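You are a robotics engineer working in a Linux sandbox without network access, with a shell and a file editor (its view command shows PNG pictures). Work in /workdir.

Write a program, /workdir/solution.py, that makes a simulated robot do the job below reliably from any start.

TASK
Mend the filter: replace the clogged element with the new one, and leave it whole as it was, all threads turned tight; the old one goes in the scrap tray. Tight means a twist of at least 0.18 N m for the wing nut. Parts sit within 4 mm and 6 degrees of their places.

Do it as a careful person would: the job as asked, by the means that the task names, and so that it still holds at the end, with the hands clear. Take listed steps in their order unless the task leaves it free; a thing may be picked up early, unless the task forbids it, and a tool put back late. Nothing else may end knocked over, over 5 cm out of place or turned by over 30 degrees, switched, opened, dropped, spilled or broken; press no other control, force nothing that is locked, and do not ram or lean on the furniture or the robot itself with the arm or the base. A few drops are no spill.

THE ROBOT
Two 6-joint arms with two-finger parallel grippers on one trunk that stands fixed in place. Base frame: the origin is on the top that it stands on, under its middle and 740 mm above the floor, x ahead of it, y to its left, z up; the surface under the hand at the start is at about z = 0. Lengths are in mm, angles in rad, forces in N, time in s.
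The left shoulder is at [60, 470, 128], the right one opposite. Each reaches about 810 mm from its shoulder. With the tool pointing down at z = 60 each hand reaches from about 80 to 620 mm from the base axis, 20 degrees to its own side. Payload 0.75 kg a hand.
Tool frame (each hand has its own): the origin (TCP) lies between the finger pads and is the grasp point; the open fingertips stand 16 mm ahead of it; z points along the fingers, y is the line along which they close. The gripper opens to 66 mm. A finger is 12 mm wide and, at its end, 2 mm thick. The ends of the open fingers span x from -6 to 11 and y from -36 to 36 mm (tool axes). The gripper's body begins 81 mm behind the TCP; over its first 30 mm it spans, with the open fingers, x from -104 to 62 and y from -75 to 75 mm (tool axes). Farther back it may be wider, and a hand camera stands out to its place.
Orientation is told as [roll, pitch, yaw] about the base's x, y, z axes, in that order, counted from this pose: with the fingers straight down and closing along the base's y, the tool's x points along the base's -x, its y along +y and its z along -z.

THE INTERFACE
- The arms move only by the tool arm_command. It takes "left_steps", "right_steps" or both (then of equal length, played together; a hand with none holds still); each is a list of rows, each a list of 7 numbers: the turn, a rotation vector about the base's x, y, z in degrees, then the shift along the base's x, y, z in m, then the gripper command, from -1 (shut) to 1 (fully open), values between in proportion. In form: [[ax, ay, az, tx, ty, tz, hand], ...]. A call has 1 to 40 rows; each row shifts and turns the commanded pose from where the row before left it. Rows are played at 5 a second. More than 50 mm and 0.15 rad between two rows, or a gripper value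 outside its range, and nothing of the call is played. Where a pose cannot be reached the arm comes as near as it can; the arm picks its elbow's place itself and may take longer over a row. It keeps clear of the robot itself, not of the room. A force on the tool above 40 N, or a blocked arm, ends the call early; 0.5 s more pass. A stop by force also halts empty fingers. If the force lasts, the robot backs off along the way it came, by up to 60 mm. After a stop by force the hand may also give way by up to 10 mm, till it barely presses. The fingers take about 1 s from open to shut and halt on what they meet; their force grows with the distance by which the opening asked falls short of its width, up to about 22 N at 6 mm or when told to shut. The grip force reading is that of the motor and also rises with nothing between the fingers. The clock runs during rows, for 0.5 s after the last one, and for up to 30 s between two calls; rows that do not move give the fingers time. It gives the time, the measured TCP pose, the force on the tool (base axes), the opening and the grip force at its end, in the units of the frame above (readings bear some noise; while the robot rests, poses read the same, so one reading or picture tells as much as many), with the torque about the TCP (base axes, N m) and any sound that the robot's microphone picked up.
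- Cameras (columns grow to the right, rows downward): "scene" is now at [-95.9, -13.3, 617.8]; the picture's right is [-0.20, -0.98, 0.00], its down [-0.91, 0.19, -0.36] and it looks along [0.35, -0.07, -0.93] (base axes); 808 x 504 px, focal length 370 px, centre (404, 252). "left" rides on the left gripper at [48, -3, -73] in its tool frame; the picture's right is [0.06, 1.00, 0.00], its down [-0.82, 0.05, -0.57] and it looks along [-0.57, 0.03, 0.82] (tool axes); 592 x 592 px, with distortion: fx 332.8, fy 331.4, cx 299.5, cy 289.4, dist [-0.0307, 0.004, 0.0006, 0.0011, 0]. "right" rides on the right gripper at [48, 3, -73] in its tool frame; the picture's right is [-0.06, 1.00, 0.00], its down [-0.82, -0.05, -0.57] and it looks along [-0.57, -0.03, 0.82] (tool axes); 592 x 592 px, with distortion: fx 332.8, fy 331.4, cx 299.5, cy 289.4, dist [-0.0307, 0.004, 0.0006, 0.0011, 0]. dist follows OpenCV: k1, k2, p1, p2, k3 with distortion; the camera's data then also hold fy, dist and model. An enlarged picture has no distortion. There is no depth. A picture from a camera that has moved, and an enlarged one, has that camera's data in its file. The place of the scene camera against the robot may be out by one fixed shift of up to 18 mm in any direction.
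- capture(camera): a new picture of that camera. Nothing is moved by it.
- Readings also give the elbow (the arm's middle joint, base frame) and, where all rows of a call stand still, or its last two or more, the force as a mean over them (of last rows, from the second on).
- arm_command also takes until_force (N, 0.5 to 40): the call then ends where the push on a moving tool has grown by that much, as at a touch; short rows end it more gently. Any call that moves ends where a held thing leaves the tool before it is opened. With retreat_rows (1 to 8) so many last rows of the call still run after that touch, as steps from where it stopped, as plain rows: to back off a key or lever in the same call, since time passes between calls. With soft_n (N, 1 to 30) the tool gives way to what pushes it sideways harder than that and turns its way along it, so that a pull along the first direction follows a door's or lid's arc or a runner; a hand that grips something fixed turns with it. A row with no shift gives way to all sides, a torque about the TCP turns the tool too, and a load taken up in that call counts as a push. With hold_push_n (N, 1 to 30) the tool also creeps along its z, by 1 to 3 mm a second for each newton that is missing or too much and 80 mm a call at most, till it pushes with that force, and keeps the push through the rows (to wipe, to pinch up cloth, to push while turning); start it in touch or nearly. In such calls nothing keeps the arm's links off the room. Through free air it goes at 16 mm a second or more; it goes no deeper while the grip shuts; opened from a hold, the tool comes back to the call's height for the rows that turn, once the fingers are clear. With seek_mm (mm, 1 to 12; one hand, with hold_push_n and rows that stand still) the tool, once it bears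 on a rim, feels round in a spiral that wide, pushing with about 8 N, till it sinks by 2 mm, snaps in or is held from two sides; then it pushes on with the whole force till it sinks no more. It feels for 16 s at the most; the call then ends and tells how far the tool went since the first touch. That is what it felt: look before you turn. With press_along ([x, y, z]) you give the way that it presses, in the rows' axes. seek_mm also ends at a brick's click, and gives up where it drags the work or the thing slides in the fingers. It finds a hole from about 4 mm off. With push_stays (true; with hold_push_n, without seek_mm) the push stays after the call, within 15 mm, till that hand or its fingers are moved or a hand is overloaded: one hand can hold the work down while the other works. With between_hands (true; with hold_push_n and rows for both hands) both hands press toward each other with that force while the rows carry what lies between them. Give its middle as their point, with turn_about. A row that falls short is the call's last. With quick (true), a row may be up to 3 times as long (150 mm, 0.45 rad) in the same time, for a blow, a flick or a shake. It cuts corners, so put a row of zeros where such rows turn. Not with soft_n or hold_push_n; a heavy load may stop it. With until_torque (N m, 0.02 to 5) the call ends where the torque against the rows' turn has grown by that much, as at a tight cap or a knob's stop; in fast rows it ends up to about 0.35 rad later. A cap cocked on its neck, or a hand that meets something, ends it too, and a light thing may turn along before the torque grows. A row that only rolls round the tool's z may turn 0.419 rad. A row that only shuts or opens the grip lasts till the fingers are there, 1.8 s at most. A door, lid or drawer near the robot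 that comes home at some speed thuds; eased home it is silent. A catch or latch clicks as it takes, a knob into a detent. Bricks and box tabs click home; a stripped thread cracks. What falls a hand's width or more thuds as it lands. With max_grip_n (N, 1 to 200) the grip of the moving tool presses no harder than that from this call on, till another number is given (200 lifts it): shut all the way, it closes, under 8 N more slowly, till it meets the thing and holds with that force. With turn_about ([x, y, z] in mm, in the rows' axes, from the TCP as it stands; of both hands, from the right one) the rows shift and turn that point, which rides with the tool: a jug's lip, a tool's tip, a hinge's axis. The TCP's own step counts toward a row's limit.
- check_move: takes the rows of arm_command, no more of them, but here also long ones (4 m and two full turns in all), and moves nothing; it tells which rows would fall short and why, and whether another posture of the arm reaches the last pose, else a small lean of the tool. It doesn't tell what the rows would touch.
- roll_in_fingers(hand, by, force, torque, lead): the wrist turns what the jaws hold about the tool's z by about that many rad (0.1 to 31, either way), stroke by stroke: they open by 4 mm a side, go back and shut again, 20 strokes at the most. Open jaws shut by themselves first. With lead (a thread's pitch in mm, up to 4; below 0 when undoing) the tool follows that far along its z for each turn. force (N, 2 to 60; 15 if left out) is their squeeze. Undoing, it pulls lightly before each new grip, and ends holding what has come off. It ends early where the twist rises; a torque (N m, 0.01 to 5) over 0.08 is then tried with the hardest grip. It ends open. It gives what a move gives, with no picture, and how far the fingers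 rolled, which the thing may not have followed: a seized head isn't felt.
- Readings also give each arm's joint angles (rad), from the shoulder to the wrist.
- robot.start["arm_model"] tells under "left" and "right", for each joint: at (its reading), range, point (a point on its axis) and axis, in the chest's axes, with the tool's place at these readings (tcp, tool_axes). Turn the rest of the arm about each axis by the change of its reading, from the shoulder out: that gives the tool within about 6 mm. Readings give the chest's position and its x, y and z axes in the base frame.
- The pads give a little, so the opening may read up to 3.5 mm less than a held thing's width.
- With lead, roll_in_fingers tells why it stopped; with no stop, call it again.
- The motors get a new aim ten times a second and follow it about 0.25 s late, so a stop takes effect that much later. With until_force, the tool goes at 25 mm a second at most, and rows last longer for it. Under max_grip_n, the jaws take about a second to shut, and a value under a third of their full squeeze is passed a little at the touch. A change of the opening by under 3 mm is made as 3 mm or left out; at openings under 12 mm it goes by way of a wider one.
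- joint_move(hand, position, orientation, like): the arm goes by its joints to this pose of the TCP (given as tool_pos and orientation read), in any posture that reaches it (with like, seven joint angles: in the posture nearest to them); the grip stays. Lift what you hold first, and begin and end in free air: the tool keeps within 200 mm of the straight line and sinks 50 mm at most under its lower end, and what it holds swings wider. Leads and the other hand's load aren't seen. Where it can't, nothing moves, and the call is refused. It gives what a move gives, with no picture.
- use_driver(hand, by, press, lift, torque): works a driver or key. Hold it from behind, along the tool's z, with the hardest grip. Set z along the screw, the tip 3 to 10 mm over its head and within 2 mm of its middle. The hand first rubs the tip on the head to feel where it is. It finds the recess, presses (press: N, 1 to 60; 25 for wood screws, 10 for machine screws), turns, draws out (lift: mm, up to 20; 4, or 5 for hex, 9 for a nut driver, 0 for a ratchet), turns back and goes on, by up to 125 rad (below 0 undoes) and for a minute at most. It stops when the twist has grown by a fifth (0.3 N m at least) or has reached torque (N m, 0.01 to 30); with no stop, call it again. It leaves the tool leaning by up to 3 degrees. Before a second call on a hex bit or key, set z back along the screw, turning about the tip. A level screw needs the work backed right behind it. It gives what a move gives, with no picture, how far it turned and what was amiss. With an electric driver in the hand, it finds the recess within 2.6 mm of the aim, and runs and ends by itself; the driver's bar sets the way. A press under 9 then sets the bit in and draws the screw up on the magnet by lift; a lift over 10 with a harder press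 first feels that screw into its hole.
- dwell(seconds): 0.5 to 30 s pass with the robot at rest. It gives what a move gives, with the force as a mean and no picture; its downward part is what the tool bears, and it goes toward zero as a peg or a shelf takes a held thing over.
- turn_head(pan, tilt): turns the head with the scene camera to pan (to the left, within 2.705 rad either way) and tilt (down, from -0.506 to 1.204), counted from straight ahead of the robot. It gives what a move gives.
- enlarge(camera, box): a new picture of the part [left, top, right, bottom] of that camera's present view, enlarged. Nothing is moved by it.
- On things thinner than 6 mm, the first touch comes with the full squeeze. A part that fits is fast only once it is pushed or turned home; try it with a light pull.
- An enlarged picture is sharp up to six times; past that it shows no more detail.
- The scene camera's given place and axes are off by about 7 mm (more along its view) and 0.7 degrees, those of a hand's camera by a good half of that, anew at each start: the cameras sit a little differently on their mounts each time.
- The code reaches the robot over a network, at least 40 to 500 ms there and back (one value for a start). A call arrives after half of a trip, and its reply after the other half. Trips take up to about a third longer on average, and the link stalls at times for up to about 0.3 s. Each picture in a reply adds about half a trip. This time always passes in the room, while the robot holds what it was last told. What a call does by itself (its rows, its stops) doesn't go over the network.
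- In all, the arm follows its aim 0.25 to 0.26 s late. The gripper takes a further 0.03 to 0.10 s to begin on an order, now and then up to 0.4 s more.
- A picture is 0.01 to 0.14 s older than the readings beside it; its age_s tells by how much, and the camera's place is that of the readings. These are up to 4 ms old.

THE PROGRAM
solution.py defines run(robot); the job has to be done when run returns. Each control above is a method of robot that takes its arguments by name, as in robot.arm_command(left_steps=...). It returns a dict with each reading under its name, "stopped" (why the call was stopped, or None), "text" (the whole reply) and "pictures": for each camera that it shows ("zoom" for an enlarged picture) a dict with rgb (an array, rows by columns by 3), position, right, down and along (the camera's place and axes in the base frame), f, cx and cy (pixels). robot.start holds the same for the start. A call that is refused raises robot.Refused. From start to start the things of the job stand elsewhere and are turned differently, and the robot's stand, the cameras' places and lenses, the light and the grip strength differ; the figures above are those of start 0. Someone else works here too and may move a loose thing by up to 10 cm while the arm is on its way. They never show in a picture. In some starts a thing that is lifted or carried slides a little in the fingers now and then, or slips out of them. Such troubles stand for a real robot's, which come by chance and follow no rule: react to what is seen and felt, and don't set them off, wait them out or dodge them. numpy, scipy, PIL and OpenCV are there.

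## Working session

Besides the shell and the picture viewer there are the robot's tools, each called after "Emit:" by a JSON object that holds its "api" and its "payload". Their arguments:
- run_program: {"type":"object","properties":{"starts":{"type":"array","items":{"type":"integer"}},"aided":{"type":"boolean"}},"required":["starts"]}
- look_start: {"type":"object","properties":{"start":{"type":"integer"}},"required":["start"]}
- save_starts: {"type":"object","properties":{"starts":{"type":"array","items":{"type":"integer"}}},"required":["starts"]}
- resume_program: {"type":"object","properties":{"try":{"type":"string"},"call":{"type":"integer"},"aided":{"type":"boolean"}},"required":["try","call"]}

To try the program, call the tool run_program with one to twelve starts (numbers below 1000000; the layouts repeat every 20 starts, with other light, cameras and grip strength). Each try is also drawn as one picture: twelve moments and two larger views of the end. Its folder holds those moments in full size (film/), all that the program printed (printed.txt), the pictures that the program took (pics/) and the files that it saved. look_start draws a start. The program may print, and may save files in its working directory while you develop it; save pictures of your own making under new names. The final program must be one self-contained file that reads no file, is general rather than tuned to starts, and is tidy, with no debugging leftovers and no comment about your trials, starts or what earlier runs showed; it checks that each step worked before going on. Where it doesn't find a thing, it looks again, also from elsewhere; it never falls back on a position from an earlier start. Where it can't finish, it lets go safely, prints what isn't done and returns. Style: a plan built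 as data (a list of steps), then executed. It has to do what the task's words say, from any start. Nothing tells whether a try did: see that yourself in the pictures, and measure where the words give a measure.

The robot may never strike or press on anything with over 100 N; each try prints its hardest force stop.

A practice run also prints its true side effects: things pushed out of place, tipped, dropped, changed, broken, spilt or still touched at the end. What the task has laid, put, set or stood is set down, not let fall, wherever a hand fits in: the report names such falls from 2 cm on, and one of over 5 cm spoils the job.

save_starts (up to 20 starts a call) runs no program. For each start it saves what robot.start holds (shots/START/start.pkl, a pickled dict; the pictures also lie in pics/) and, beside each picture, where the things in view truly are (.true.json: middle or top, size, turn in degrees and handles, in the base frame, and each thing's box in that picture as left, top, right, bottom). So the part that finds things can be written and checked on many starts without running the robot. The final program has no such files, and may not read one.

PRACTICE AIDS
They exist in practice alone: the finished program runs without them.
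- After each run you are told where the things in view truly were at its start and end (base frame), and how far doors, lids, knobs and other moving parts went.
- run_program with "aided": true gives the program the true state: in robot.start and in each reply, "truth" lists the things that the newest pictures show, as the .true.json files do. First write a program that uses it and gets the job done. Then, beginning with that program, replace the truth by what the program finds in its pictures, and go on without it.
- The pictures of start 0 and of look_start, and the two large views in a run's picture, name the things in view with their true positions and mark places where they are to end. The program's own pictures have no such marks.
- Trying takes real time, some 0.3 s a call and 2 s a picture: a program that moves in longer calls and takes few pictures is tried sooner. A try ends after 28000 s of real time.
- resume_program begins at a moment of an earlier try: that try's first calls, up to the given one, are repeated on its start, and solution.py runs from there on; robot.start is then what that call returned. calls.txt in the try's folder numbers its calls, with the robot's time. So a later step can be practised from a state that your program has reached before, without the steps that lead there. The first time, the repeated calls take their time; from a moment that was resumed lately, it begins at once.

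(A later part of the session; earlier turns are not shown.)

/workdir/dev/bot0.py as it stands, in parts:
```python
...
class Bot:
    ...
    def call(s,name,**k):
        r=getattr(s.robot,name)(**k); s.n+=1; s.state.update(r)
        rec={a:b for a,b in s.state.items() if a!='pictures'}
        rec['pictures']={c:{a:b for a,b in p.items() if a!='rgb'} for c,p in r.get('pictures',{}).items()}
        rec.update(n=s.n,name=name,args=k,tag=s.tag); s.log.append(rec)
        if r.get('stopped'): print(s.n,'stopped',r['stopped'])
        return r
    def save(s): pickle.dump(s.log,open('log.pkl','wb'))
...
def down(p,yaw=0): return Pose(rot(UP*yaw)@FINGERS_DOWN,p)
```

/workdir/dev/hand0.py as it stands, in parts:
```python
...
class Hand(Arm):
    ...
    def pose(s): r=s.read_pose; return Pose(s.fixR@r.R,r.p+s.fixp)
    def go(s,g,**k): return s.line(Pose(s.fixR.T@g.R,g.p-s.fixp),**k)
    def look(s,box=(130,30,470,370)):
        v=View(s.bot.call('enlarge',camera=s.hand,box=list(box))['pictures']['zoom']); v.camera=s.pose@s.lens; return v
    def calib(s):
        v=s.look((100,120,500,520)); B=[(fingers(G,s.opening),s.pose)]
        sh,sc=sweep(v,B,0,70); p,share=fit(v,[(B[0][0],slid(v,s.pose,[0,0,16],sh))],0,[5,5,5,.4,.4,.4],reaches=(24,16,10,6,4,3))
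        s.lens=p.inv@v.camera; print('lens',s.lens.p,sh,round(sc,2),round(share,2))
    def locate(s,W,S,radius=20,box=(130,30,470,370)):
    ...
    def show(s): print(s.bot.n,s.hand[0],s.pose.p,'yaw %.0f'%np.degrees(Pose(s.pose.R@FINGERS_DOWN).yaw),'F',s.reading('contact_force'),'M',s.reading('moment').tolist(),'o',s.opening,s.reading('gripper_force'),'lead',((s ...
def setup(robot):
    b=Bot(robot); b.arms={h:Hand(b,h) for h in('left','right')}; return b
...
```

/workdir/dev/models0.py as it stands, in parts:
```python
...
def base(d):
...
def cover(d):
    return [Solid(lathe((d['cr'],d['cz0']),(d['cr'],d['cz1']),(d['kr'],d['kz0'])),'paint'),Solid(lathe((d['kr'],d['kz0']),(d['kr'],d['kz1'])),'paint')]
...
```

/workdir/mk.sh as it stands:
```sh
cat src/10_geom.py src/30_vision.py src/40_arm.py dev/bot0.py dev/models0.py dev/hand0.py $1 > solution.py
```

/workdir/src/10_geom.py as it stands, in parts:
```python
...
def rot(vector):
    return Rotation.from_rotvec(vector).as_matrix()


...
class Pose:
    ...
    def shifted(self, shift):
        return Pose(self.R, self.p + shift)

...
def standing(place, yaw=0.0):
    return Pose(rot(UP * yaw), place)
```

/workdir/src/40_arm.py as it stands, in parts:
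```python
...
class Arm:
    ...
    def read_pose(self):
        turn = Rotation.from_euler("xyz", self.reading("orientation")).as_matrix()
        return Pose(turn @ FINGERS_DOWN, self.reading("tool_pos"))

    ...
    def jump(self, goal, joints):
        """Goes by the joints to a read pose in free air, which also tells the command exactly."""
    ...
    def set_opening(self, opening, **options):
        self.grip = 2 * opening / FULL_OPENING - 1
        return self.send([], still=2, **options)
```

Emit:
{"api": "run_program", "payload": {"starts": [7,8,0], "aided": true}}

```text
start 7: the program ran to its end; ended at 132 s after 85 calls; force stops 0; side effects: df nut is still touched; picture: runs/011_start7/film.png
truly, at the start (base frame, mm): new element middle [81.0, -256.0, 33.0], turned 36.0 degrees; filter cover middle [200.0, 0.0, 110.0], turned -90.0 degrees; wing nut middle [200.0, 0.0, 156.0], turned -90.0 degrees; scrap tray top [200.0, 270.0, 4.0], turned -90.0 degrees; diesel filter leaflet middle [390.0, -93.0, 133.0], turned -79.0 degrees; scrap tray middle [200.0, 270.0, 15.0], turned -90.0 degrees
truly, at the end (base frame, mm): new element middle [81.0, -256.0, 33.0], turned 36.0 degrees; filter cover middle [200.0, 0.0, 110.0], turned -90.0 degrees; wing nut middle [199.0, 0.0, 184.0], turned 90.0 degrees; scrap tray top [200.0, 270.0, 4.0], turned -90.0 degrees; diesel filter leaflet middle [390.0, -93.0, 133.0], turned -79.0 degrees; scrap tray middle [200.0, 270.0, 15.0], turned -90.0 degrees; spray can middle [510.0, 560.0, 100.0], turned -90.0 degrees
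0   1] t 91.2
61 r [199.7  -0.5 178.9] yaw 179 F [-0.1 -3.6  0.6] M [0.24, 0.04, -0.1] o 43.7 33.0 lead [  4 -12 -13   2  -2  -6] sag [ -1 -20 -13   1   0   1] t 93.6
64 r [199.2  -0.5 178.4] yaw -1 F [-0.8 -5.1 -1.3] M [0.2, 0.05, 0.12] o 43.7 32.5 lead [  3 -14 -12   1  -4   5] sag [ -1 -20 -13   1   0   1] t 99.2
65 r [200.3  -0.4 178.8] yaw 179 F [ -3.2 -10.4   0.5] M [0.49, -0.05, -0.12] o 43.7 32.8 lead [  4 -13 -13   4  -2  -7] sag [ -1 -20 -13   1   0   1] t 101.6
68 r [200.1  -0.7 179.2] yaw -0 F [-1.2 -9.2  0.3] M [0.32, -0.13, 0.07] o 43.7 33.0 lead [  5 -15  -8   2  -8   4] sag [ -1 -20 -13   1   0   1] t 106.7
69 r [199.1  -0.1 179.5] yaw 180 F [ 0.3 -2.4  2.2] M [-0.06, 0.07, -0.12] o 43.7 33.2 lead [  3 -15  -6   0  -9  -5] sag [ -1 -20 -13   1   0   1] t 109.1
70 loc [-12.   6.] 0.6 0.7 fix [-2.13, 0.53, -1.96] [ 4.  -5.2 -2.5] at [ -0.7   0.6 179.3] tilt [ 0.7 -0.5]
NUT 12 ([200.0, 0.0, 164.0], 89.0, 1, [151.0, 176.0])
72 r [199.7   1.4 178.1] yaw -0 F [ 0.8 -0.9 -0.8] M [-0.06, 0.03, 0.09] o 57.8 0.0 lead [  2 -16 -10   3  -1   8] sag [ -1 -20 -13   1   0   1] t 112.9
73 loc [-12.   6.] 0.53 0.8 fix [-0.56, 1.16, -1.91] [ 3.9 -5.8 -2.1] at [ -0.4   0.8 178.5] tilt [0.3 1.2]
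NUT 12 ([200.0, 0.0, 163.0], 89.0, 0, [152.0, 175.0])
74 r [199.5   0.1 178.7] yaw -0 F [ 1.3 -1.8  0.5] M [0.06, 0.08, 0.06] o 43.7 32.7 lead [  3 -16  -9   1  -6   7] sag [ -1 -20 -13   1   0   1] t 114.6
75 r [200.   -0.4 179.1] yaw 180 F [-1.7 -5.4  0.4] M [-0.03, 0.04, -0.05] o 43.7 32.8 lead [  5 -16  -7   1  -9  -2] sag [ -1 -20 -13   1   0   1] t 117.0
78 r [199.8   0.1 179.3] yaw -0 F [-1.3 -6.6  0.3] M [0.03, -0.07, 0.04] o 43.7 32.9 lead [  4 -16  -6   1  -7  10] sag [ -1 -20 -13   1   0   1] t 122.5
79 r [199.3  -0.1 179.5] yaw -180 F [-0.7 -2.6  1.4] M [-0.1, -0.02, -0.11] o 43.7 33.2 lead [  3 -16  -6   2 -10  -3] sag [ -1 -20 -13   1   0   1] t 124.9
82 loc [0. 2.] 0.66 0.78 fix [-0.64, 1.19, -1.89] [ 3.6 -5.8 -2.1] at [ -1.    1.  176.9] tilt [0.2 1.2]
NUT ([200.0, 0.0, 163.0], 89.0, 0, [152.0, 175.0])
83 r [199.   -0.3 177. ] yaw 0 F [-0.1 -5.3  0.5] M [0.05, -0.06, 0.01] o 43.7 32.6 lead [  2 -15 -16   3   0   7] sag [ -1 -20 -13   1   0   1] t 130.2
84 r [198.8  -0.2 197.3] yaw 0 F [-2.8 -9.7 -4.3] M [0.05, 0.01, -0.02] o 43.7 32.3 lead [  2  -6 -21   2   3  -4] sag [ -1 -20 -13   1   1   1] t 132.0
85 loc [-2.  0.] 0.68 0.79 fix [-0.6, 1.17, -1.83] [ 3.9 -5.7 -2.2] at [ -0.9  -0.1 197.2] tilt [0.2 1. ]
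([199.0, 0.0, 184.0], 90.0, 0, [172.0, 196.0])

start 8: the program ran to its end; ended at 135 s after 85 calls; force stops 0; side effects: df nut is still touched; picture: runs/011_start8/film.png
truly, at the start (base frame, mm): new element middle [324.0, -44.0, 33.0], turned 72.0 degrees; filter cover middle [300.0, 100.0, 110.0], turned -90.0 degrees; wing nut middle [300.0, 100.0, 156.0], turned -90.0 degrees; scrap tray top [300.0, 370.0, 4.0], turned -90.0 degrees; scrap tray middle [300.0, 370.0, 15.0], turned -90.0 degrees; fuel filter box middle [610.0, -450.0, 45.0], turned -85.0 degrees; fuel filter box middle [620.0, -355.0, 45.0], turned -93.0 degrees; diesel filter leaflet middle [536.0, 14.0, 133.0], turned -98.0 degrees
truly, at the end (base frame, mm): new element middle [324.0, -44.0, 33.0], turned 72.0 degrees; filter cover middle [300.0, 100.0, 110.0], turned -90.0 degrees; wing nut middle [300.0, 100.0, 201.0], turned 45.0 degrees; scrap tray top [300.0, 370.0, 4.0], turned -90.0 degrees; diesel filter leaflet middle [536.0, 14.0, 133.0], turned -98.0 degrees; scrap tray middle [300.0, 370.0, 15.0], turned -90.0 degrees; fuel filter box middle [610.0, -450.0, 45.0], turned -85.0 degrees
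2] t 92.7
61 l [300.4  99.8 166.7] yaw 77 F [-1.3  0.7  5.4] M [0.03, 0.22, -0.11] o 17.6 32.9 lead [  8  -1   5  -9 -14  15] sag [ -1 -16 -11   0  -1  -2] t 95.1
64 l [300.5  99.3 166. ] yaw -103 F [ 0.4 -0.3  1.9] M [-0.02, 0.02, 0.0] o 17.6 32.6 lead [  3 -28  43   2 -60  -6] sag [ -1 -16 -11   0  -1  -2] t 100.7
65 l [300.6 100.7 166.6] yaw 77 F [1.  0.7 5. ] M [0.02, 0.22, -0.15] o 17.6 33.1 lead [  8   1   1  -8 -12  13] sag [ -1 -16 -11   0  -1  -2] t 103.1
68 l [300.7 100.  165.9] yaw -103 F [-2.1  3.9  0.4] M [-0.07, -0.05, 0.05] o 17.6 33.3 lead [  2 -29  44   5 -65  -4] sag [ -1 -16 -11   0  -1  -2] t 108.5
69 l [300.6  99.3 167.3] yaw 77 F [ 0.6 -0.2  6. ] M [0.06, 0.19, -0.09] o 17.6 33.2 lead [  6   0   6  -6 -11  14] sag [ -1 -16 -11   0  -1  -2] t 111.0
70 loc [6. 4.] 0.53 0.8 fix [2.94, -3.98, -2.4] [ 5.2  1.6 -2.2] at [ -0.5  -0.9 167.8] tilt [0.8 0.9]
NUT 12 ([300.0, 99.0, 164.0], 44.0, 4, [151.0, 178.0])
72 l [299.4 100.3 167.1] yaw -103 F [-3.3  5.3 -1.1] M [0.01, 0.06, 0.1] o 57.6 0.0 lead [  6 -26  42  -3 -64  -3] sag [ -1 -16 -11   0  -1  -2] t 115.1
73 loc [8. 4.] 0.5 0.74 fix [3.53, -2.56, -1.85] [ 6.2  1.8 -3. ] at [  0.4   0.5 166.3] tilt [-1.8  3.6]
NUT 12 ([300.0, 100.0, 163.0], 46.0, 0, [152.0, 175.0])
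74 l [300.5 100.4 166.3] yaw -103 F [-3.7  6.1 -0.3] M [-0.1, -0.01, 0.03] o 17.6 33.5 lead [  4 -27  43   3 -64  -5] sag [ -1 -16 -11   0  -1  -2] t 116.9
75 l [300.3  98.3 167.4] yaw 77 F [ 0.2 -1.9  5.7] M [0.02, 0.16, -0.11] o 17.6 32.2 lead [  5  -1   9  -8 -12   9] sag [ -1 -16 -11   0  -1  -2] t 119.3
78 l [300.8 100.4 165.7] yaw -103 F [-3.5  6.  -0.7] M [-0.07, -0.03, 0.02] o 17.6 33.6 lead [  4 -27  42   4 -62  -3] sag [ -1 -16 -11   0  -1  -2] t 124.7
79 l [300.5  99.5 166.7] yaw 76 F [0.1 0.4 5.6] M [0.05, 0.18, -0.1] o 17.6 33.1 lead [  7  -1   6  -8 -13  15] sag [ -1 -16 -11   0  -1  -2] t 127.1
82 loc [0. 0.] 0.71 0.73 fix [3.49, -2.54, -1.95] [ 6.1  1.7 -2.9] at [  0.9   0.4 166. ] tilt [-1.7  3.6]
NUT ([300.0, 100.0, 163.0], 46.0, 0, [152.0, 175.0])
83 l [300.6 100.  166. ] yaw -104 F [-2.5  5.3 -0.2] M [-0.06, -0.02, 0.0] o 17.6 33.3 lead [  3 -28  43   4 -64  -4] sag [ -1 -16 -11   0  -1  -2] t 132.8
84 l [300.5  99.7 203.7] yaw -104 F [-4.1  7.3 -3. ] M [-0.11, -0.03, -0.09] o 17.6 32.8 lead [  3 -32  47   4 -64   5] sag [ -1 -18  -6   0  -6  -1] t 134.6
85 loc [0. 0.] 0.67 0.72 fix [3.47, -2.55, -1.45] [ 6.4  1.5 -1.8] at [  0.8  -0.5 204.8] tilt [-1.6  3.9]
([300.0, 100.0, 201.0], 45.0, 2, [189.0, 214.0])

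start 0: the program ran to its end; ended at 128 s after 85 calls; force stops 0; side effects: df nut is still touched; picture: runs/011_start0/film.png
truly, at the start (base frame, mm): new element middle [42.0, -318.0, 33.0], turned 135.0 degrees; filter cover middle [150.0, -100.0, 110.0], turned -90.0 degrees; wing nut middle [150.0, -100.0, 156.0], turned -90.0 degrees; scrap tray top [150.0, 170.0, 4.0], turned -90.0 degrees; diesel filter leaflet middle [363.0, -208.0, 133.0], turned -81.0 degrees; spray can middle [460.0, 460.0, 100.0], turned -90.0 degrees; fuel filter box middle [470.0, -555.0, 45.0], turned -93.0 degrees
truly, at the end (base frame, mm): new element middle [42.0, -318.0, 33.0], turned 135.0 degrees; filter cover middle [150.0, -100.0, 110.0], turned -90.0 degrees; wing nut middle [150.0, -100.0, 184.0], turned 80.0 degrees; scrap tray top [150.0, 170.0, 4.0], turned -90.0 degrees; diesel filter leaflet middle [363.0, -208.0, 133.0], turned -81.0 degrees; spray can middle [460.0, 460.0, 100.0], turned -90.0 degrees; scrap tray middle [150.0, 170.0, 15.0], turned -90.0 degrees
[ 149.6 -100.1  163. ] yaw 180 F [ 0.8 -3.6  1.1] M [-0.14, 0.04, -0.08] o 39.8 21.9 lead [  5 -13 -13   4  -5 -11] sag [  1 -16  -7   3  -2   1] t 90.7
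64 r [ 148.7 -100.1  163.2] yaw 0 F [ 0.  -5.1  0.3] M [0.07, 0.05, 0.03] o 39.8 22.3 lead [  3 -12 -13   2  -6   3] sag [  1 -16  -7   3  -2   1] t 95.7
65 r [ 149.7 -100.5  162.7] yaw 180 F [ 0.  -5.7 -0.2] M [0.05, 0.02, -0.11] o 39.6 22.0 lead [  5 -12 -16   5  -4 -10] sag [  1 -16  -7   3  -2   1] t 98.0
68 r [ 148.4 -100.3  163.3] yaw 0 F [-0.4 -3.7 -0.4] M [0.01, 0.02, 0.0] o 39.8 22.1 lead [  3 -13 -13   1  -9   3] sag [  1 -16  -7   3  -2   1] t 103.2
69 r [150.1 -99.5 163.6] yaw 180 F [-0.6 -3.6 -0.4] M [0.05, -0.04, -0.09] o 39.6 21.3 lead [  7 -12 -13   2  -2  -5] sag [  1 -16  -7   3  -2   1] t 105.6
70 loc [-8.  2.] 0.64 0.76 fix [-2.39, -3.8, 1.74] [ 6.2  1.2 -4.4] at [  0.7   0.7 163.6] tilt [-0.3 -1.6]
NUT 12 ([150.0, -100.0, 164.0], 82.0, 2, [151.0, 177.0])
72 r [149.7 -99.  164.1] yaw 0 F [-0.7 -5.2 -2.8] M [0.06, -0.02, 0.07] o 57.5 0.1 lead [  4 -11 -11   2  -4   5] sag [  1 -16  -7   3  -2   1] t 109.7
73 loc [-8.  2.] 0.61 0.79 fix [-1.46, -3.83, 1.76] [ 5.8  1.  -4.6] at [ -0.7   0.8 163.9] tilt [-0.2 -0.7]
NUT 12 ([150.0, -100.0, 163.0], 82.0, 0, [152.0, 175.0])
74 r [149.7 -99.6 164. ] yaw 0 F [-0.6 -6.4  0. ] M [0.06, 0.01, 0.03] o 39.8 21.4 lead [  5 -12 -10   2  -7   5] sag [  1 -16  -7   3  -2   1] t 111.3
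75 r [150.  -99.4 164.2] yaw -180 F [-0.6 -2.1  1.1] M [-0.08, -0.06, -0.08] o 39.8 21.3 lead [  6 -13  -9   3  -7  -4] sag [  1 -16  -7   3  -2   1] t 113.7
78 r [149.5 -99.7 164.4] yaw 0 F [ 1.5 -0.7  3.1] M [-0.12, 0.09, 0.02] o 39.8 21.9 lead [  5 -12  -9   1  -9   5] sag [  1 -16  -7   3  -2   1] t 118.7
79 r [150.  -99.4 164.6] yaw -180 F [ 0.  -3.   1.8] M [0.01, 0.01, -0.1] o 39.8 21.8 lead [  5 -12  -9   4  -7  -7] sag [  1 -16  -7   3  -2   1] t 121.1
82 loc [0. 0.] 0.65 0.8 fix [-1.41, -3.84, 1.66] [ 5.9  0.9 -4.4] at [ -0.9   2.4 164.8] tilt [-0.2 -0.3]
NUT ([150.0, -100.0, 163.0], 80.0, 0, [152.0, 175.0])
83 r [149.3 -99.3 165. ] yaw -0 F [-1.1 -3.9  1. ] M [-0.01, 0.03, 0.0] o 39.6 22.0 lead [  3 -12  -8   2  -9   2] sag [  1 -16  -7   3  -2   1] t 126.3
84 r [ 148.8 -100.2  184.7] yaw -1 F [ 1.   0.3 -2.9] M [0.07, -0.03, 0.07] o 39.6 21.8 lead [  4 -24 -20   0   3   3] sag [  1 -13 -10   3   0  -1] t 128.1
85 loc [0. 0.] 0.7 0.8 fix [-1.44, -3.93, 1.55] [ 5.9  1.  -4.6] at [ -1.2  -0.1 184.5] tilt [-0.2 -0.7]
([150.0, -100.0, 184.0], 80.0, 3, [171.0, 197.0])
```

```bash
cd /workdir; head -45 runs/011_start7/printed.txt | cut -c1-220; echo; head -42 runs/011_start8/printed.txt | grep -v "^\(left\|right\|chest\|head\)" | cut -c1-220; echo;  head -40 runs/011_start0/printed.txt | grep -v "^\(left\|right\|chest\|head\)"| cut -c1-220; ls -la --time-style=full-iso runs/011*/printed.txt runs/011*/solution.py
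```

```text
/workdir/runs/011_start7 True True
start keys ['stopped', 'text', 't', 'chest position', 'chest axes', 'head pan, tilt', 'truth', 'pictures', 'arm_model']
1 l [252.3 397.5 319.1] yaw -0 F [ 2.6 -2.9  4. ] M [-0.01, 0.01, 0.08] o 65.9 0.2 lead [ -8 -10  -2   1  -1  -6] sag [  0  -8   0   0 -15   0] t 1.6
t: 1.6
left_tool_pos: [252.3, 397.5, 319.1]
left_orientation: [-0.003, -0.01, -0.002]
left_contact_force: [2.6, -2.9, 4.0]
left_moment: [-0.01, 0.01, 0.08]
left_opening: 65.9
left_gripper_force: 0.2
left_joint angles: [0.361, -0.464, 0.0, 1.709, 0.0, 1.887, 0.358]
left_elbow: [-16.0, 498.9, 423.1]
right_tool_pos: [263.0, -119.3, 315.7]
right_orientation: [-0.019, 0.012, 0.007]
right_contact_force: [-1.9, -4.4, -3.5]
right_moment: [0.08, -0.03, 0.06]
right_opening: 65.9
right_gripper_force: 0.1
right_joint angles: [1.045, 0.246, 0.0, 0.946, 0.002, 1.972, 1.038]
right_elbow: [125.9, -356.9, 404.0]
chest position: [-0.1, -0.0, 128.0]
chest axes: [[1.0, 0.0001, 0.0], [-0.0001, 1.0, 0.0], [0.0, 0.0, 1.0]]
head pan, tilt: [-0.049, 1.141]
2 r [ 153.4 -197.4  247.1] yaw -0 F [2.3 4.  2.1] M [-0.08, -0.02, 0.12] o 65.9 0.0 lead [ 10 -20   1  -2  -5   8] sag [  0  -8   0   0 -15   0] t 3.3
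lens [ 47.9   6.8 -68.8] [-4.  8.] 0.5 0.92
4 r [199.4   0.3 219.2] yaw 0 F [ -2.1 -10.7  -4.7] M [0.06, -0.05, 0.06] o 65.9 0.0 lead [  4  10 -53  -1  21   4] sag [ -1  -5  -5   0 -10  -1] t 6.1
5 loc [18. -6.] 0.45 0.84 fix [-0.62, 1.03, -1.81] [ 3.7 -5.6 -2.1] at [  3.1  -5.3 217.1] tilt [-1.2 -0.9]
6 r [200.6   1.  189.5] yaw 0 F [ 2.2 11.2  2.6] M [-0.05, 0.06, -0.1] o 65.9 0.1 lead [  5 -29 -15   1   4  -5] sag [ -1 -10 -10   1  -5   0] t 7.4
7 loc [0. 0.] 0.68 0.84 fix [-0.54, 1.05, -1.86] [ 3.8 -5.8 -2.1] at [  0.7   0.8 189.5] tilt [-0.1 -0.6]
8 r [200.7   1.2 162.1] yaw 0 F [ 3.4 10.3  2.6] M [-0.12, -0.01, 0.06] o 65.9 0.1 lead [  5 -32  -8   2   4   8] sag [ -1 -15 -12   1   0   1] t 9.0
9 loc [0. 0.] 0.68 0.79 fix [-0.62, 1.07, -1.95] [ 3.7 -5.9 -2.3] at [  0.6   1.1 161.9] tilt [-0.1 -0.3]
10 r [200.2   0.6 164.1] yaw -0 F [ 0.4 -0.2 -3. ] M [0.01, -0.02, 0.06] o 65.9 0.1 lead [  4 -35 -20   2   3   6] sag [ -1 -18 -13   1   1   1] t 10.3
11 r [199.8   1.  167.7] yaw -0 F [ 1.5  3.5 -1.6] M [-0.05, -0.02, -0.04] o 65.9 0.0 lead [  4 -35 -14   0   0  -5] sag [ -1 -20 -13   1   0   1] t 11.3
12 r [199.6  -0.3 168.5] yaw -0 F [ 1.1  1.8 -0.1] M [-0.33, 0.03, -0.05] o 43.7 32.8 lead [  4 -34 -11   1  -8  -5] sag [ -1 -20 -13   1   0   1] t 13.3
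13 r [199.8  -0.3 168.8] yaw 180 F [-0.7 -3.6 -0.1] M [0.34, -0.06, -0.08] o 43.7 32.8 lead [  4 -34 -11   3  -8  -9] sag [ -1 -20 -13   1   0   1] t 15.7
14 loc [-10.   6.] 0.58 0.65 fix [-2.27, 0.57, -1.92] [ 4.  -4.7 -2.3] at [  0.1   0.9 168.8] tilt [ 0.4 -2. ]
NUT 0 ([200.0, 0.0, 156.0], 90.0, 0, [145.0, 168.0])
16 r [200.1   2.3 171.2] yaw -0 F [ 1.   1.8 -1.8] M [0.09, 0.01, 0.09] o 57.5 0.1 lead [  3 -30  -9   2  -2   3] sag [ -1 -20 -13   1   0   1] t 19.5
17 loc [-10.   8.] 0.52 0.8 fix [-0.65, 1.12, -1.83] [ 3.5 -5.9 -2.2] at [ -0.4   1.1 171.3] tilt [0.1 0.3]
NUT 0 ([200.0, 0.0, 156.0], 90.0, 0, [145.0, 168.0])
18 r [199.4  -0.3 171.5] yaw -0 F [3.2 7.7 1.5] M [-0.36, 0.03, 0.05] o 43.7 32.8 lead [  3 -30  -9   4 -10   3] sag [ -1 -20 -13   1   0   1] t 21.1
19 r [199.6  -0.3 171.6] yaw 179 F [ 0.3 -1.3  0.4] M [0.43, -0.11, -0.13] o 43.7 33.1 lead [  3 -29 -10   6  -8 -14] sag [ -1 -20 -13   1   0   1] t 23.6
22 r [198.8  -0.3 172.2] yaw -0 F [ 0.3  0.4 -0.4] M [-0.08, 0.02, 0.06] o 43.7 32.9 lead [  3 -28 -11   1  -8   8] sag [ -1 -20 -13   1   0   1] t 28.9
23 r [200.   -0.4 172.2] yaw 180 F [ 1.3  1.5 -0.1] M [0.2, -0.04, -0.11] o 43.7 33.1 lead [  4 -26 -13   4  -4  -6] sag [ -1 -20 -13   1   0   1] t 31.3
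26 r [199.6  -0.5 174.2] yaw -0 F [1.4 3.2 0.7] M [-0.28, 0.08, 0.09] o 43.7 32.9 lead [  4 -24 -10   2  -8   9] sag [ -1 -20 -13   1   0   1] t 36.4

/workdir/runs/011_start8 True True
start keys ['stopped', 'text', 't', 'chest position', 'chest axes', 'head pan, tilt', 'truth', 'pictures', 'arm_model']
1 r [ 253.9 -400.4  319.2] yaw -0 F [3.4 0.6 3.7] M [-0.03, 0.07, 0.06] o 66.0 0.0 lead [  9 -13   1   0  -3   7] sag [  0  -8   0   0 -15   0] t 1.2
t: 1.2
2 l [152.7 197.  247.3] yaw -0 F [ 1.8 -4.6  1.4] M [0.0, 0.03, -0.06] o 66.0 0.0 lead [  4 -19   2   2  -5   6] sag [  0  -8   0   0 -15   0] t 2.9
lens [ 46.   -5.1 -74.9] [  6. -12.] 0.66 0.77
4 l [301.1  98.2 220.4] yaw 0 F [-4.7  6.2 -3.2] M [-0.08, 0.03, 0.06] o 66.0 0.0 lead [ -5  -5 -24   0   7  -5] sag [  0 -13  -5   0 -10   0] t 5.5
5 loc [-20. -34.] 0.24 0.87 fix [2.49, -2.93, -1.06] [ 6.4  1.8 -1.7] at [  7.5  -0.  218.7] tilt [2.7 2.7]
6 l [299.9  97.8 196.7] yaw -0 F [ 4.4 -7.   1.4] M [0.06, 0.03, -0.04] o 66.0 0.1 lead [ -8 -31  -1   2  -1   4] sag [ -2 -16  -6   0  -5  -1] t 6.7
7 loc [-2.  2.] 0.73 0.86 fix [2.43, -2.96, -1.48] [ 6.   2.1 -2.9] at [ -0.5  -1.9 195.5] tilt [ 0.1 -0.1]
8 l [300.6 100.1 165.4] yaw 0 F [ 0.7 -0.8  3. ] M [0.06, -0.01, 0.04] o 66.0 0.1 lead [-5 -4 -7  1  4 -7] sag [ -1 -16 -10   0   0  -1] t 8.4
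9 loc [0. 2.] 0.67 0.82 fix [2.45, -2.86, -1.91] [ 5.7  1.9 -2.5] at [  0.3  -0.1 165.8] tilt [-0.1 -0. ]
10 l [299.7 100.5 168.4] yaw -0 F [ 0.4 -1.8 -2.9] M [-0.03, -0.08, -0.07] o 66.0 0.0 lead [  5 -27 -18  -2   0  10] sag [ -1 -16 -11   0  -1   2] t 9.6
11 l [299.4 100.1 167.1] yaw 0 F [-2.6  4.3 -0.4] M [0.02, 0.04, -0.04] o 66.0 0.1 lead [  4  -4 -20  -1   1  -1] sag [ -1 -16 -11   0  -1  -2] t 10.6
12 l [299.6 100.2 166.6] yaw 1 F [-1.9  5.2 -0.4] M [-0.01, -0.06, 0.07] o 43.0 32.7 lead [  4  -6 -18   0  -1  -3] sag [ -1 -16 -11   0  -1  -2] t 12.0
13 l [299.9 100.1 166.4] yaw 117 F [-2.9  6.  -0.2] M [-0.08, -0.05, -0.12] o 42.8 31.6 lead [   5   -7  -18   -1    0 1110] sag [ -1 -16 -11   0  -1  -2] t 13.8
14 loc [8. 0.] 0.56 0.7 fix [3.34, -3.89, -1.84] [ 5.4  1.4 -3.3] at [ -0.4  -0.4 165.6] tilt [0.8 1.1]
NUT 0 ([300.0, 100.0, 156.0], 27.0, 0, [144.0, 168.0])
16 l [301.1  98.2 165.7] yaw -125 F [-1.8  2.  -0.5] M [-0.01, 0.03, 0.07] o 57.6 0.0 lead [   4  -10  -13    4    3 1088] sag [ -1 -16 -11   0  -1  -2] t 18.1
17 loc [8. 0.] 0.62 0.75 fix [3.68, -2.59, -2.15] [ 6.   1.8 -3. ] at [  1.7  -1.4 166. ] tilt [-0.1  1.3]
NUT 0 ([300.0, 100.0, 156.0], 27.0, 0, [144.0, 168.0])
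18 l [299.4  99.  166. ] yaw -126 F [-2.1  3.7 -0.2] M [-0.05, 0.1, 0.02] o 17.8 32.7 lead [   1   -9  -14    1   -3 1093] sag [ -1 -16 -11   0  -1  -2] t 19.9
19 l [301.2  99.9 165.8] yaw -9 F [-1.6  4.1  0.1] M [0.06, -0.11, -0.13] o 17.6 33.4 lead [   3  -10  -13    7   -3 1104] sag [ -1 -16 -11   0  -1  -2] t 21.9

/workdir/runs/011_start0 True True
start keys ['stopped', 'text', 't', 'chest position', 'chest axes', 'head pan, tilt', 'truth', 'pictures', 'arm_model']
1 l [253.9 400.4 319.8] yaw 0 F [ 3.3 -0.6  3.7] M [0.08, 0.02, -0.12] o 65.9 0.1 lead [  6 -15   4   3  -6   5] sag [  0  -8   0   0 -15   0] t 1.2
t: 1.2
2 r [ 152.7 -196.8  246.7] yaw 0 F [2.6 4.8 2.2] M [-0.04, 0.04, 0.06] o 65.9 0.1 lead [  6 -19  -1  -1  -2  11] sag [  0  -8   0   0 -15   0] t 2.7
lens [ 42.9   1.9 -68.2] [ -6. -16.] 0.4 0.88
4 r [ 150.1 -100.   223.2] yaw 0 F [-0.7 -6.2 -2.7] M [0.08, -0.05, 0.08] o 65.9 0.1 lead [  6   0 -23   0   0  10] sag [  0 -10  -5   0 -10   2] t 4.4
5 loc [  2. -32.] 0.19 0.84 fix [-1.41, -3.91, 0.95] [ 5.8  1.8 -3.6] at [  5.9   1.8 219.6] tilt [ 3.8 -1.8]
6 r [151.5 -99.9 199.9] yaw -0 F [1.3 6.7 1.3] M [-0.07, -0.04, -0.03] o 65.9 0.1 lead [ -5 -21  -2   7  -4  -8] sag [ 0 -9 -7  3 -7  0] t 5.6
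7 loc [2. 0.] 0.71 0.84 fix [-1.46, -3.9, 1.38] [ 5.8  1.3 -4.7] at [  1.5  -0.4 198.8] tilt [0.4 0.2]
8 r [149.4 -98.3 164.5] yaw 0 F [ 0.5 -0.2  2.9] M [-0.04, -0.01, -0.02] o 65.9 0.2 lead [ 4 -6  0  3 -2 -3] sag [  0 -14  -6   3  -4   1] t 7.5
9 loc [2. 2.] 0.67 0.81 fix [-1.46, -3.86, 1.71] [ 5.6  0.8 -4.7] at [ -0.8   1.2 164.5] tilt [-0.1 -0.2]
10 r [ 150.1 -100.2  168.8] yaw -0 F [ 0.8  1.2 -1.7] M [-0.04, -0.03, 0.08] o 65.9 0.0 lead [ -4 -22 -15   0   0   7] sag [  1 -12  -6   3  -2   1] t 8.7
11 r [150.2 -99.8 165. ] yaw -0 F [-1.1 -5.2 -1. ] M [0.01, -0.03, 0.05] o 65.9 0.1 lead [  8  -7 -14  -1  -1   6] sag [  1 -16  -7   3  -2   1] t 9.7
12 r [ 150.  -100.2  164.5] yaw -0 F [-0.6 -4.4 -0.2] M [0.13, 0.04, 0.03] o 42.1 22.0 lead [  7  -8 -14   1  -3   6] sag [  1 -16  -7   3  -2   1] t 11.6
13 r [ 149.1 -100.1  163.9] yaw 180 F [-1.1 -2.7  0.9] M [-0.07, -0.02, -0.1] o 41.9 20.7 lead [  4 -11 -12   2  -6  -9] sag [  1 -16  -7   3  -2   1] t 13.9
14 loc [-8.  2.] 0.67 0.75 fix [-2.37, -3.71, 1.73] [ 6.1  1.  -4.4] at [ -0.4   0.1 164.2] tilt [-0.4 -1.7]
NUT 0 ([150.0, -100.0, 156.0], 89.0, 0, [145.0, 168.0])
16 r [149.6 -98.9 164.4] yaw -0 F [-0.8 -2.5 -2.6] M [0.07, 0.0, 0.05] o 58.0 0.0 lead [  3  -9 -13   2   0   3] sag [  1 -16  -7   3  -2   1] t 17.7
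17 loc [-8.  2.] 0.65 0.81 fix [-1.49, -3.83, 1.75] [ 5.7  1.  -4.3] at [ -0.8   1.1 164.5] tilt [-0.2 -0.5]
NUT 0 ([150.0, -100.0, 156.0], 89.0, 0, [145.0, 168.0])
-rw-r--r-- 1 agent agent  9997 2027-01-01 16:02:11.499415371 +0000 runs/011_start0/printed.txt
-rw-r--r-- 1 agent agent 25678 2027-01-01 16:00:40.540174541 +0000 runs/011_start0/solution.py
-rw-r--r-- 1 agent agent  9912 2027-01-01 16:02:10.335415328 +0000 runs/011_start7/printed.txt
-rw-r--r-- 1 agent agent 25678 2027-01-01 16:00:40.697883732 +0000 runs/011_start7/solution.py
-rw-r--r-- 1 agent agent 10084 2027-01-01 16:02:10.619415339 +0000 runs/011_start8/printed.txt
-rw-r--r-- 1 agent agent 25678 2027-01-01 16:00:39.823999584 +0000 runs/011_start8/solution.py
```

```bash
cd /workdir && sed -i 's/^SAG = .*/SAG = np.array([0.0, -16.0, -10.0, 0.0, -1.0, 0.0]) \/ 1000/; s/^DEAD_BAND = .*/DEAD_BAND = np.array([5.3, 13.0, 8.0, 1.0, 1.0, 6.0]) \/ 1000/' src/40_arm.py && cat >> dev/hand0.py <<'E'
def ALL(b):
    for t in b.state.get('truth',[]):
        if not any(w in t['name'] for w in('leaflet','spray','box')): print('   ',{k:v for k,v in t.items() if k!='box'})
def settle(a,g,n=3,**k):
    for i in range(n):
        a.go(g,**k)
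        e=a.pose.p-g.p
        if np.hypot(*e[:2])<1 and abs(e[2])<2: break
E
cat > dev/e9.py <<'E'
def run(robot):
    b=setup(robot)
    try:
        F=np.array([200.,0,0]); W=standing(F); S=base(D)+cover(D)
        a=b.arms['right']; a.grip=-1; a.lens.p=np.array([47.9,6.8,-68.8]); a.fixR=rot(np.radians([-.6,1.17,-1.83])); a.fixp=np.array([3.9,-5.7,-2.2])
        a.jump(a.read_pose.shifted([0,0,10]),a.joints); a.show()
        N=np.array([170.,-170,0])
        a.go(down(N+[0,0,207])); a.go(down(N+[0,0,60])); a.look(); ALL(b)
        a.go(down(N+[0,0,10]),step=3,free=False,until_force=6); a.show(); print(b.state['text'].split('\n')[-3:]); a.look(); ALL(b)
        a.set_opening(66); a.go(down(N+[0,0,70])); a.look(); ALL(b)
        a.go(down(N+[0,0,220])); a.calib()
        a.go(down(F+[0,0,200])); a.locate(W,S); ALL(b)
        settle(a,down(F+[0,0,147]),step=10); a.locate(W,S); settle(a,down(F+[0,0,147])); a.show()
        a.set_opening(0); a.show(); a.look()
        for z in (170,200,245):
            a.go(down(F+[0,0,z]),step=6); a.show(); a.look((40,0,552,512)); ALL(b)
        C=np.array([210.,-280,0])
        a.go(down(C+[0,0,245])); a.go(down(C+[0,0,100])); a.look((40,0,552,512)); ALL(b)
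        a.go(down(C+[0,0,55]),step=3,free=False,until_force=6); a.show(); a.look((40,0,552,512)); ALL(b)
        a.set_opening(66); a.go(down(C+[0,0,130])); a.look((40,0,552,512)); ALL(b)
        a.go(down(C+[0,0,220])); a.look((40,0,552,512))
        b.call('capture',camera='scene'); ALL(b)
        b.call('enlarge',camera='scene',box=[330,100,600,300]); ALL(b)
        for y in (0,1.57,-1.57):
            a.go(down(F+[0,0,200],y)); a.locate(W,base(D)); ALL(b)
        a.go(down(F+[0,0,200],0))
    finally: b.save()
E
sh mk.sh dev/e9.py
```

```text
(no output)
```

Emit:
{"api": "resume_program", "payload": {"try": "011_start7", "call": 85, "aided": true}}

```text
start 7: the program ran to its end; ended at 195 s after 46 calls; force stops 0; side effects: none; picture: runs/012_start7/film.png
truly, at the start (base frame, mm): new element middle [81.0, -256.0, 33.0], turned 36.0 degrees; filter cover middle [200.0, 0.0, 110.0], turned -90.0 degrees; wing nut middle [200.0, 0.0, 156.0], turned -90.0 degrees; scrap tray top [200.0, 270.0, 4.0], turned -90.0 degrees; diesel filter leaflet middle [390.0, -93.0, 133.0], turned -79.0 degrees; scrap tray middle [200.0, 270.0, 15.0], turned -90.0 degrees
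truly, at the end (base frame, mm): new element middle [81.0, -256.0, 33.0], turned 36.0 degrees; hold-down spring middle [200.0, 0.0, 114.0], turned -90.0 degrees; filter cover middle [206.0, -282.0, 34.0], turned -91.0 degrees; wing nut middle [169.0, -169.0, 12.0], turned 89.0 degrees; clogged element middle [200.0, 0.0, 73.0], turned -90.0 degrees; scrap tray top [200.0, 270.0, 4.0], turned -90.0 degrees; diesel filter leaflet middle [390.0, -93.0, 133.0], turned -79.0 degrees; scrap tray middle [200.0, 270.0, 15.0], turned -90.0 degrees; spray can middle [510.0, 560.0, 100.0], turned -90.0 degrees
_z': [0.0, 24.0]}
    {'name': 'clogged element', 'centre': [200.0, 0.0, 73.0], 'size': [55.0, 55.0, 66.0], 'yaw': -90.0, 'tilt': 0, 'foot_top_z': [40.0, 106.0]}
    {'name': 'scrap tray', 'top': [200.0, 270.0, 4.0], 'size': [134.0, 124.0], 'yaw': -90.0}
    {'name': 'scrap tray', 'centre': [200.0, 270.0, 15.0], 'size': [150.0, 140.0, 30.0], 'yaw': -90.0, 'tilt': 0, 'foot_top_z': [0.0, 30.0]}
43 loc [-4.  6.] 0.81 0.96 fix [-1.73, 1.46, -1.91] [ 3.7 -4.8 -2.7] at [  3.2   1.1 194.8] tilt [-1.4 -1.5]
    {'name': 'new element', 'centre': [81.0, -256.0, 33.0], 'size': [55.0, 55.0, 66.0], 'yaw': 36.0, 'tilt': 0, 'foot_top_z': [0.0, 66.0]}
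    {'name': 'hold-down spring', 'centre': [200.0, 0.0, 114.0], 'size': [28.0, 28.0, 16.0], 'yaw': -90.0, 'tilt': 0, 'foot_top_z': [106.0, 122.0]}
    {'name': 'filter cover', 'centre': [206.0, -282.0, 34.0], 'size': [78.0, 78.0, 68.0], 'yaw': -91.0, 'tilt': 0, 'foot_top_z': [0.0, 68.0]}
    {'name': 'wing nut', 'centre': [169.0, -169.0, 12.0], 'size': [45.0, 18.0, 24.0], 'yaw': 89.0, 'tilt': 0, 'foot_top_z': [0.0, 24.0]}
    {'name': 'clogged element', 'centre': [200.0, 0.0, 73.0], 'size': [55.0, 55.0, 66.0], 'yaw': -90.0, 'tilt': 0, 'foot_top_z': [40.0, 106.0]}
    {'name': 'scrap tray', 'top': [200.0, 270.0, 4.0], 'size': [134.0, 124.0], 'yaw': -90.0}
    {'name': 'scrap tray', 'centre': [200.0, 270.0, 15.0], 'size': [150.0, 140.0, 30.0], 'yaw': -90.0, 'tilt': 0, 'foot_top_z': [0.0, 30.0]}
45 loc [-10.   4.] 0.81 0.94 fix [-0.91, -0.1, -2.04] [ 2.9 -5.9 -3. ] at [  0.5  -1.8 205.3] tilt [2.3 0.2]
    {'name': 'new element', 'centre': [81.0, -256.0, 33.0], 'size': [55.0, 55.0, 66.0], 'yaw': 36.0, 'tilt': 0, 'foot_top_z': [0.0, 66.0]}
    {'name': 'hold-down spring', 'centre': [200.0, 0.0, 114.0], 'size': [28.0, 28.0, 16.0], 'yaw': -90.0, 'tilt': 0, 'foot_top_z': [106.0, 122.0]}
    {'name': 'filter cover', 'centre': [206.0, -282.0, 34.0], 'size': [78.0, 78.0, 68.0], 'yaw': -91.0, 'tilt': 0, 'foot_top_z': [0.0, 68.0]}
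    {'name': 'wing nut', 'centre': [169.0, -169.0, 12.0], 'size': [45.0, 18.0, 24.0], 'yaw': 89.0, 'tilt': 0, 'foot_top_z': [0.0, 24.0]}
    {'name': 'clogged element', 'centre': [200.0, 0.0, 73.0], 'size': [55.0, 55.0, 66.0], 'yaw': -90.0, 'tilt': 0, 'foot_top_z': [40.0, 106.0]}
    {'name': 'scrap tray', 'top': [200.0, 270.0, 4.0], 'size': [134.0, 124.0], 'yaw': -90.0}
    {'name': 'scrap tray', 'centre': [200.0, 270.0, 15.0], 'size': [150.0, 140.0, 30.0], 'yaw': -90.0, 'tilt': 0, 'foot_top_z': [0.0, 30.0]}
```

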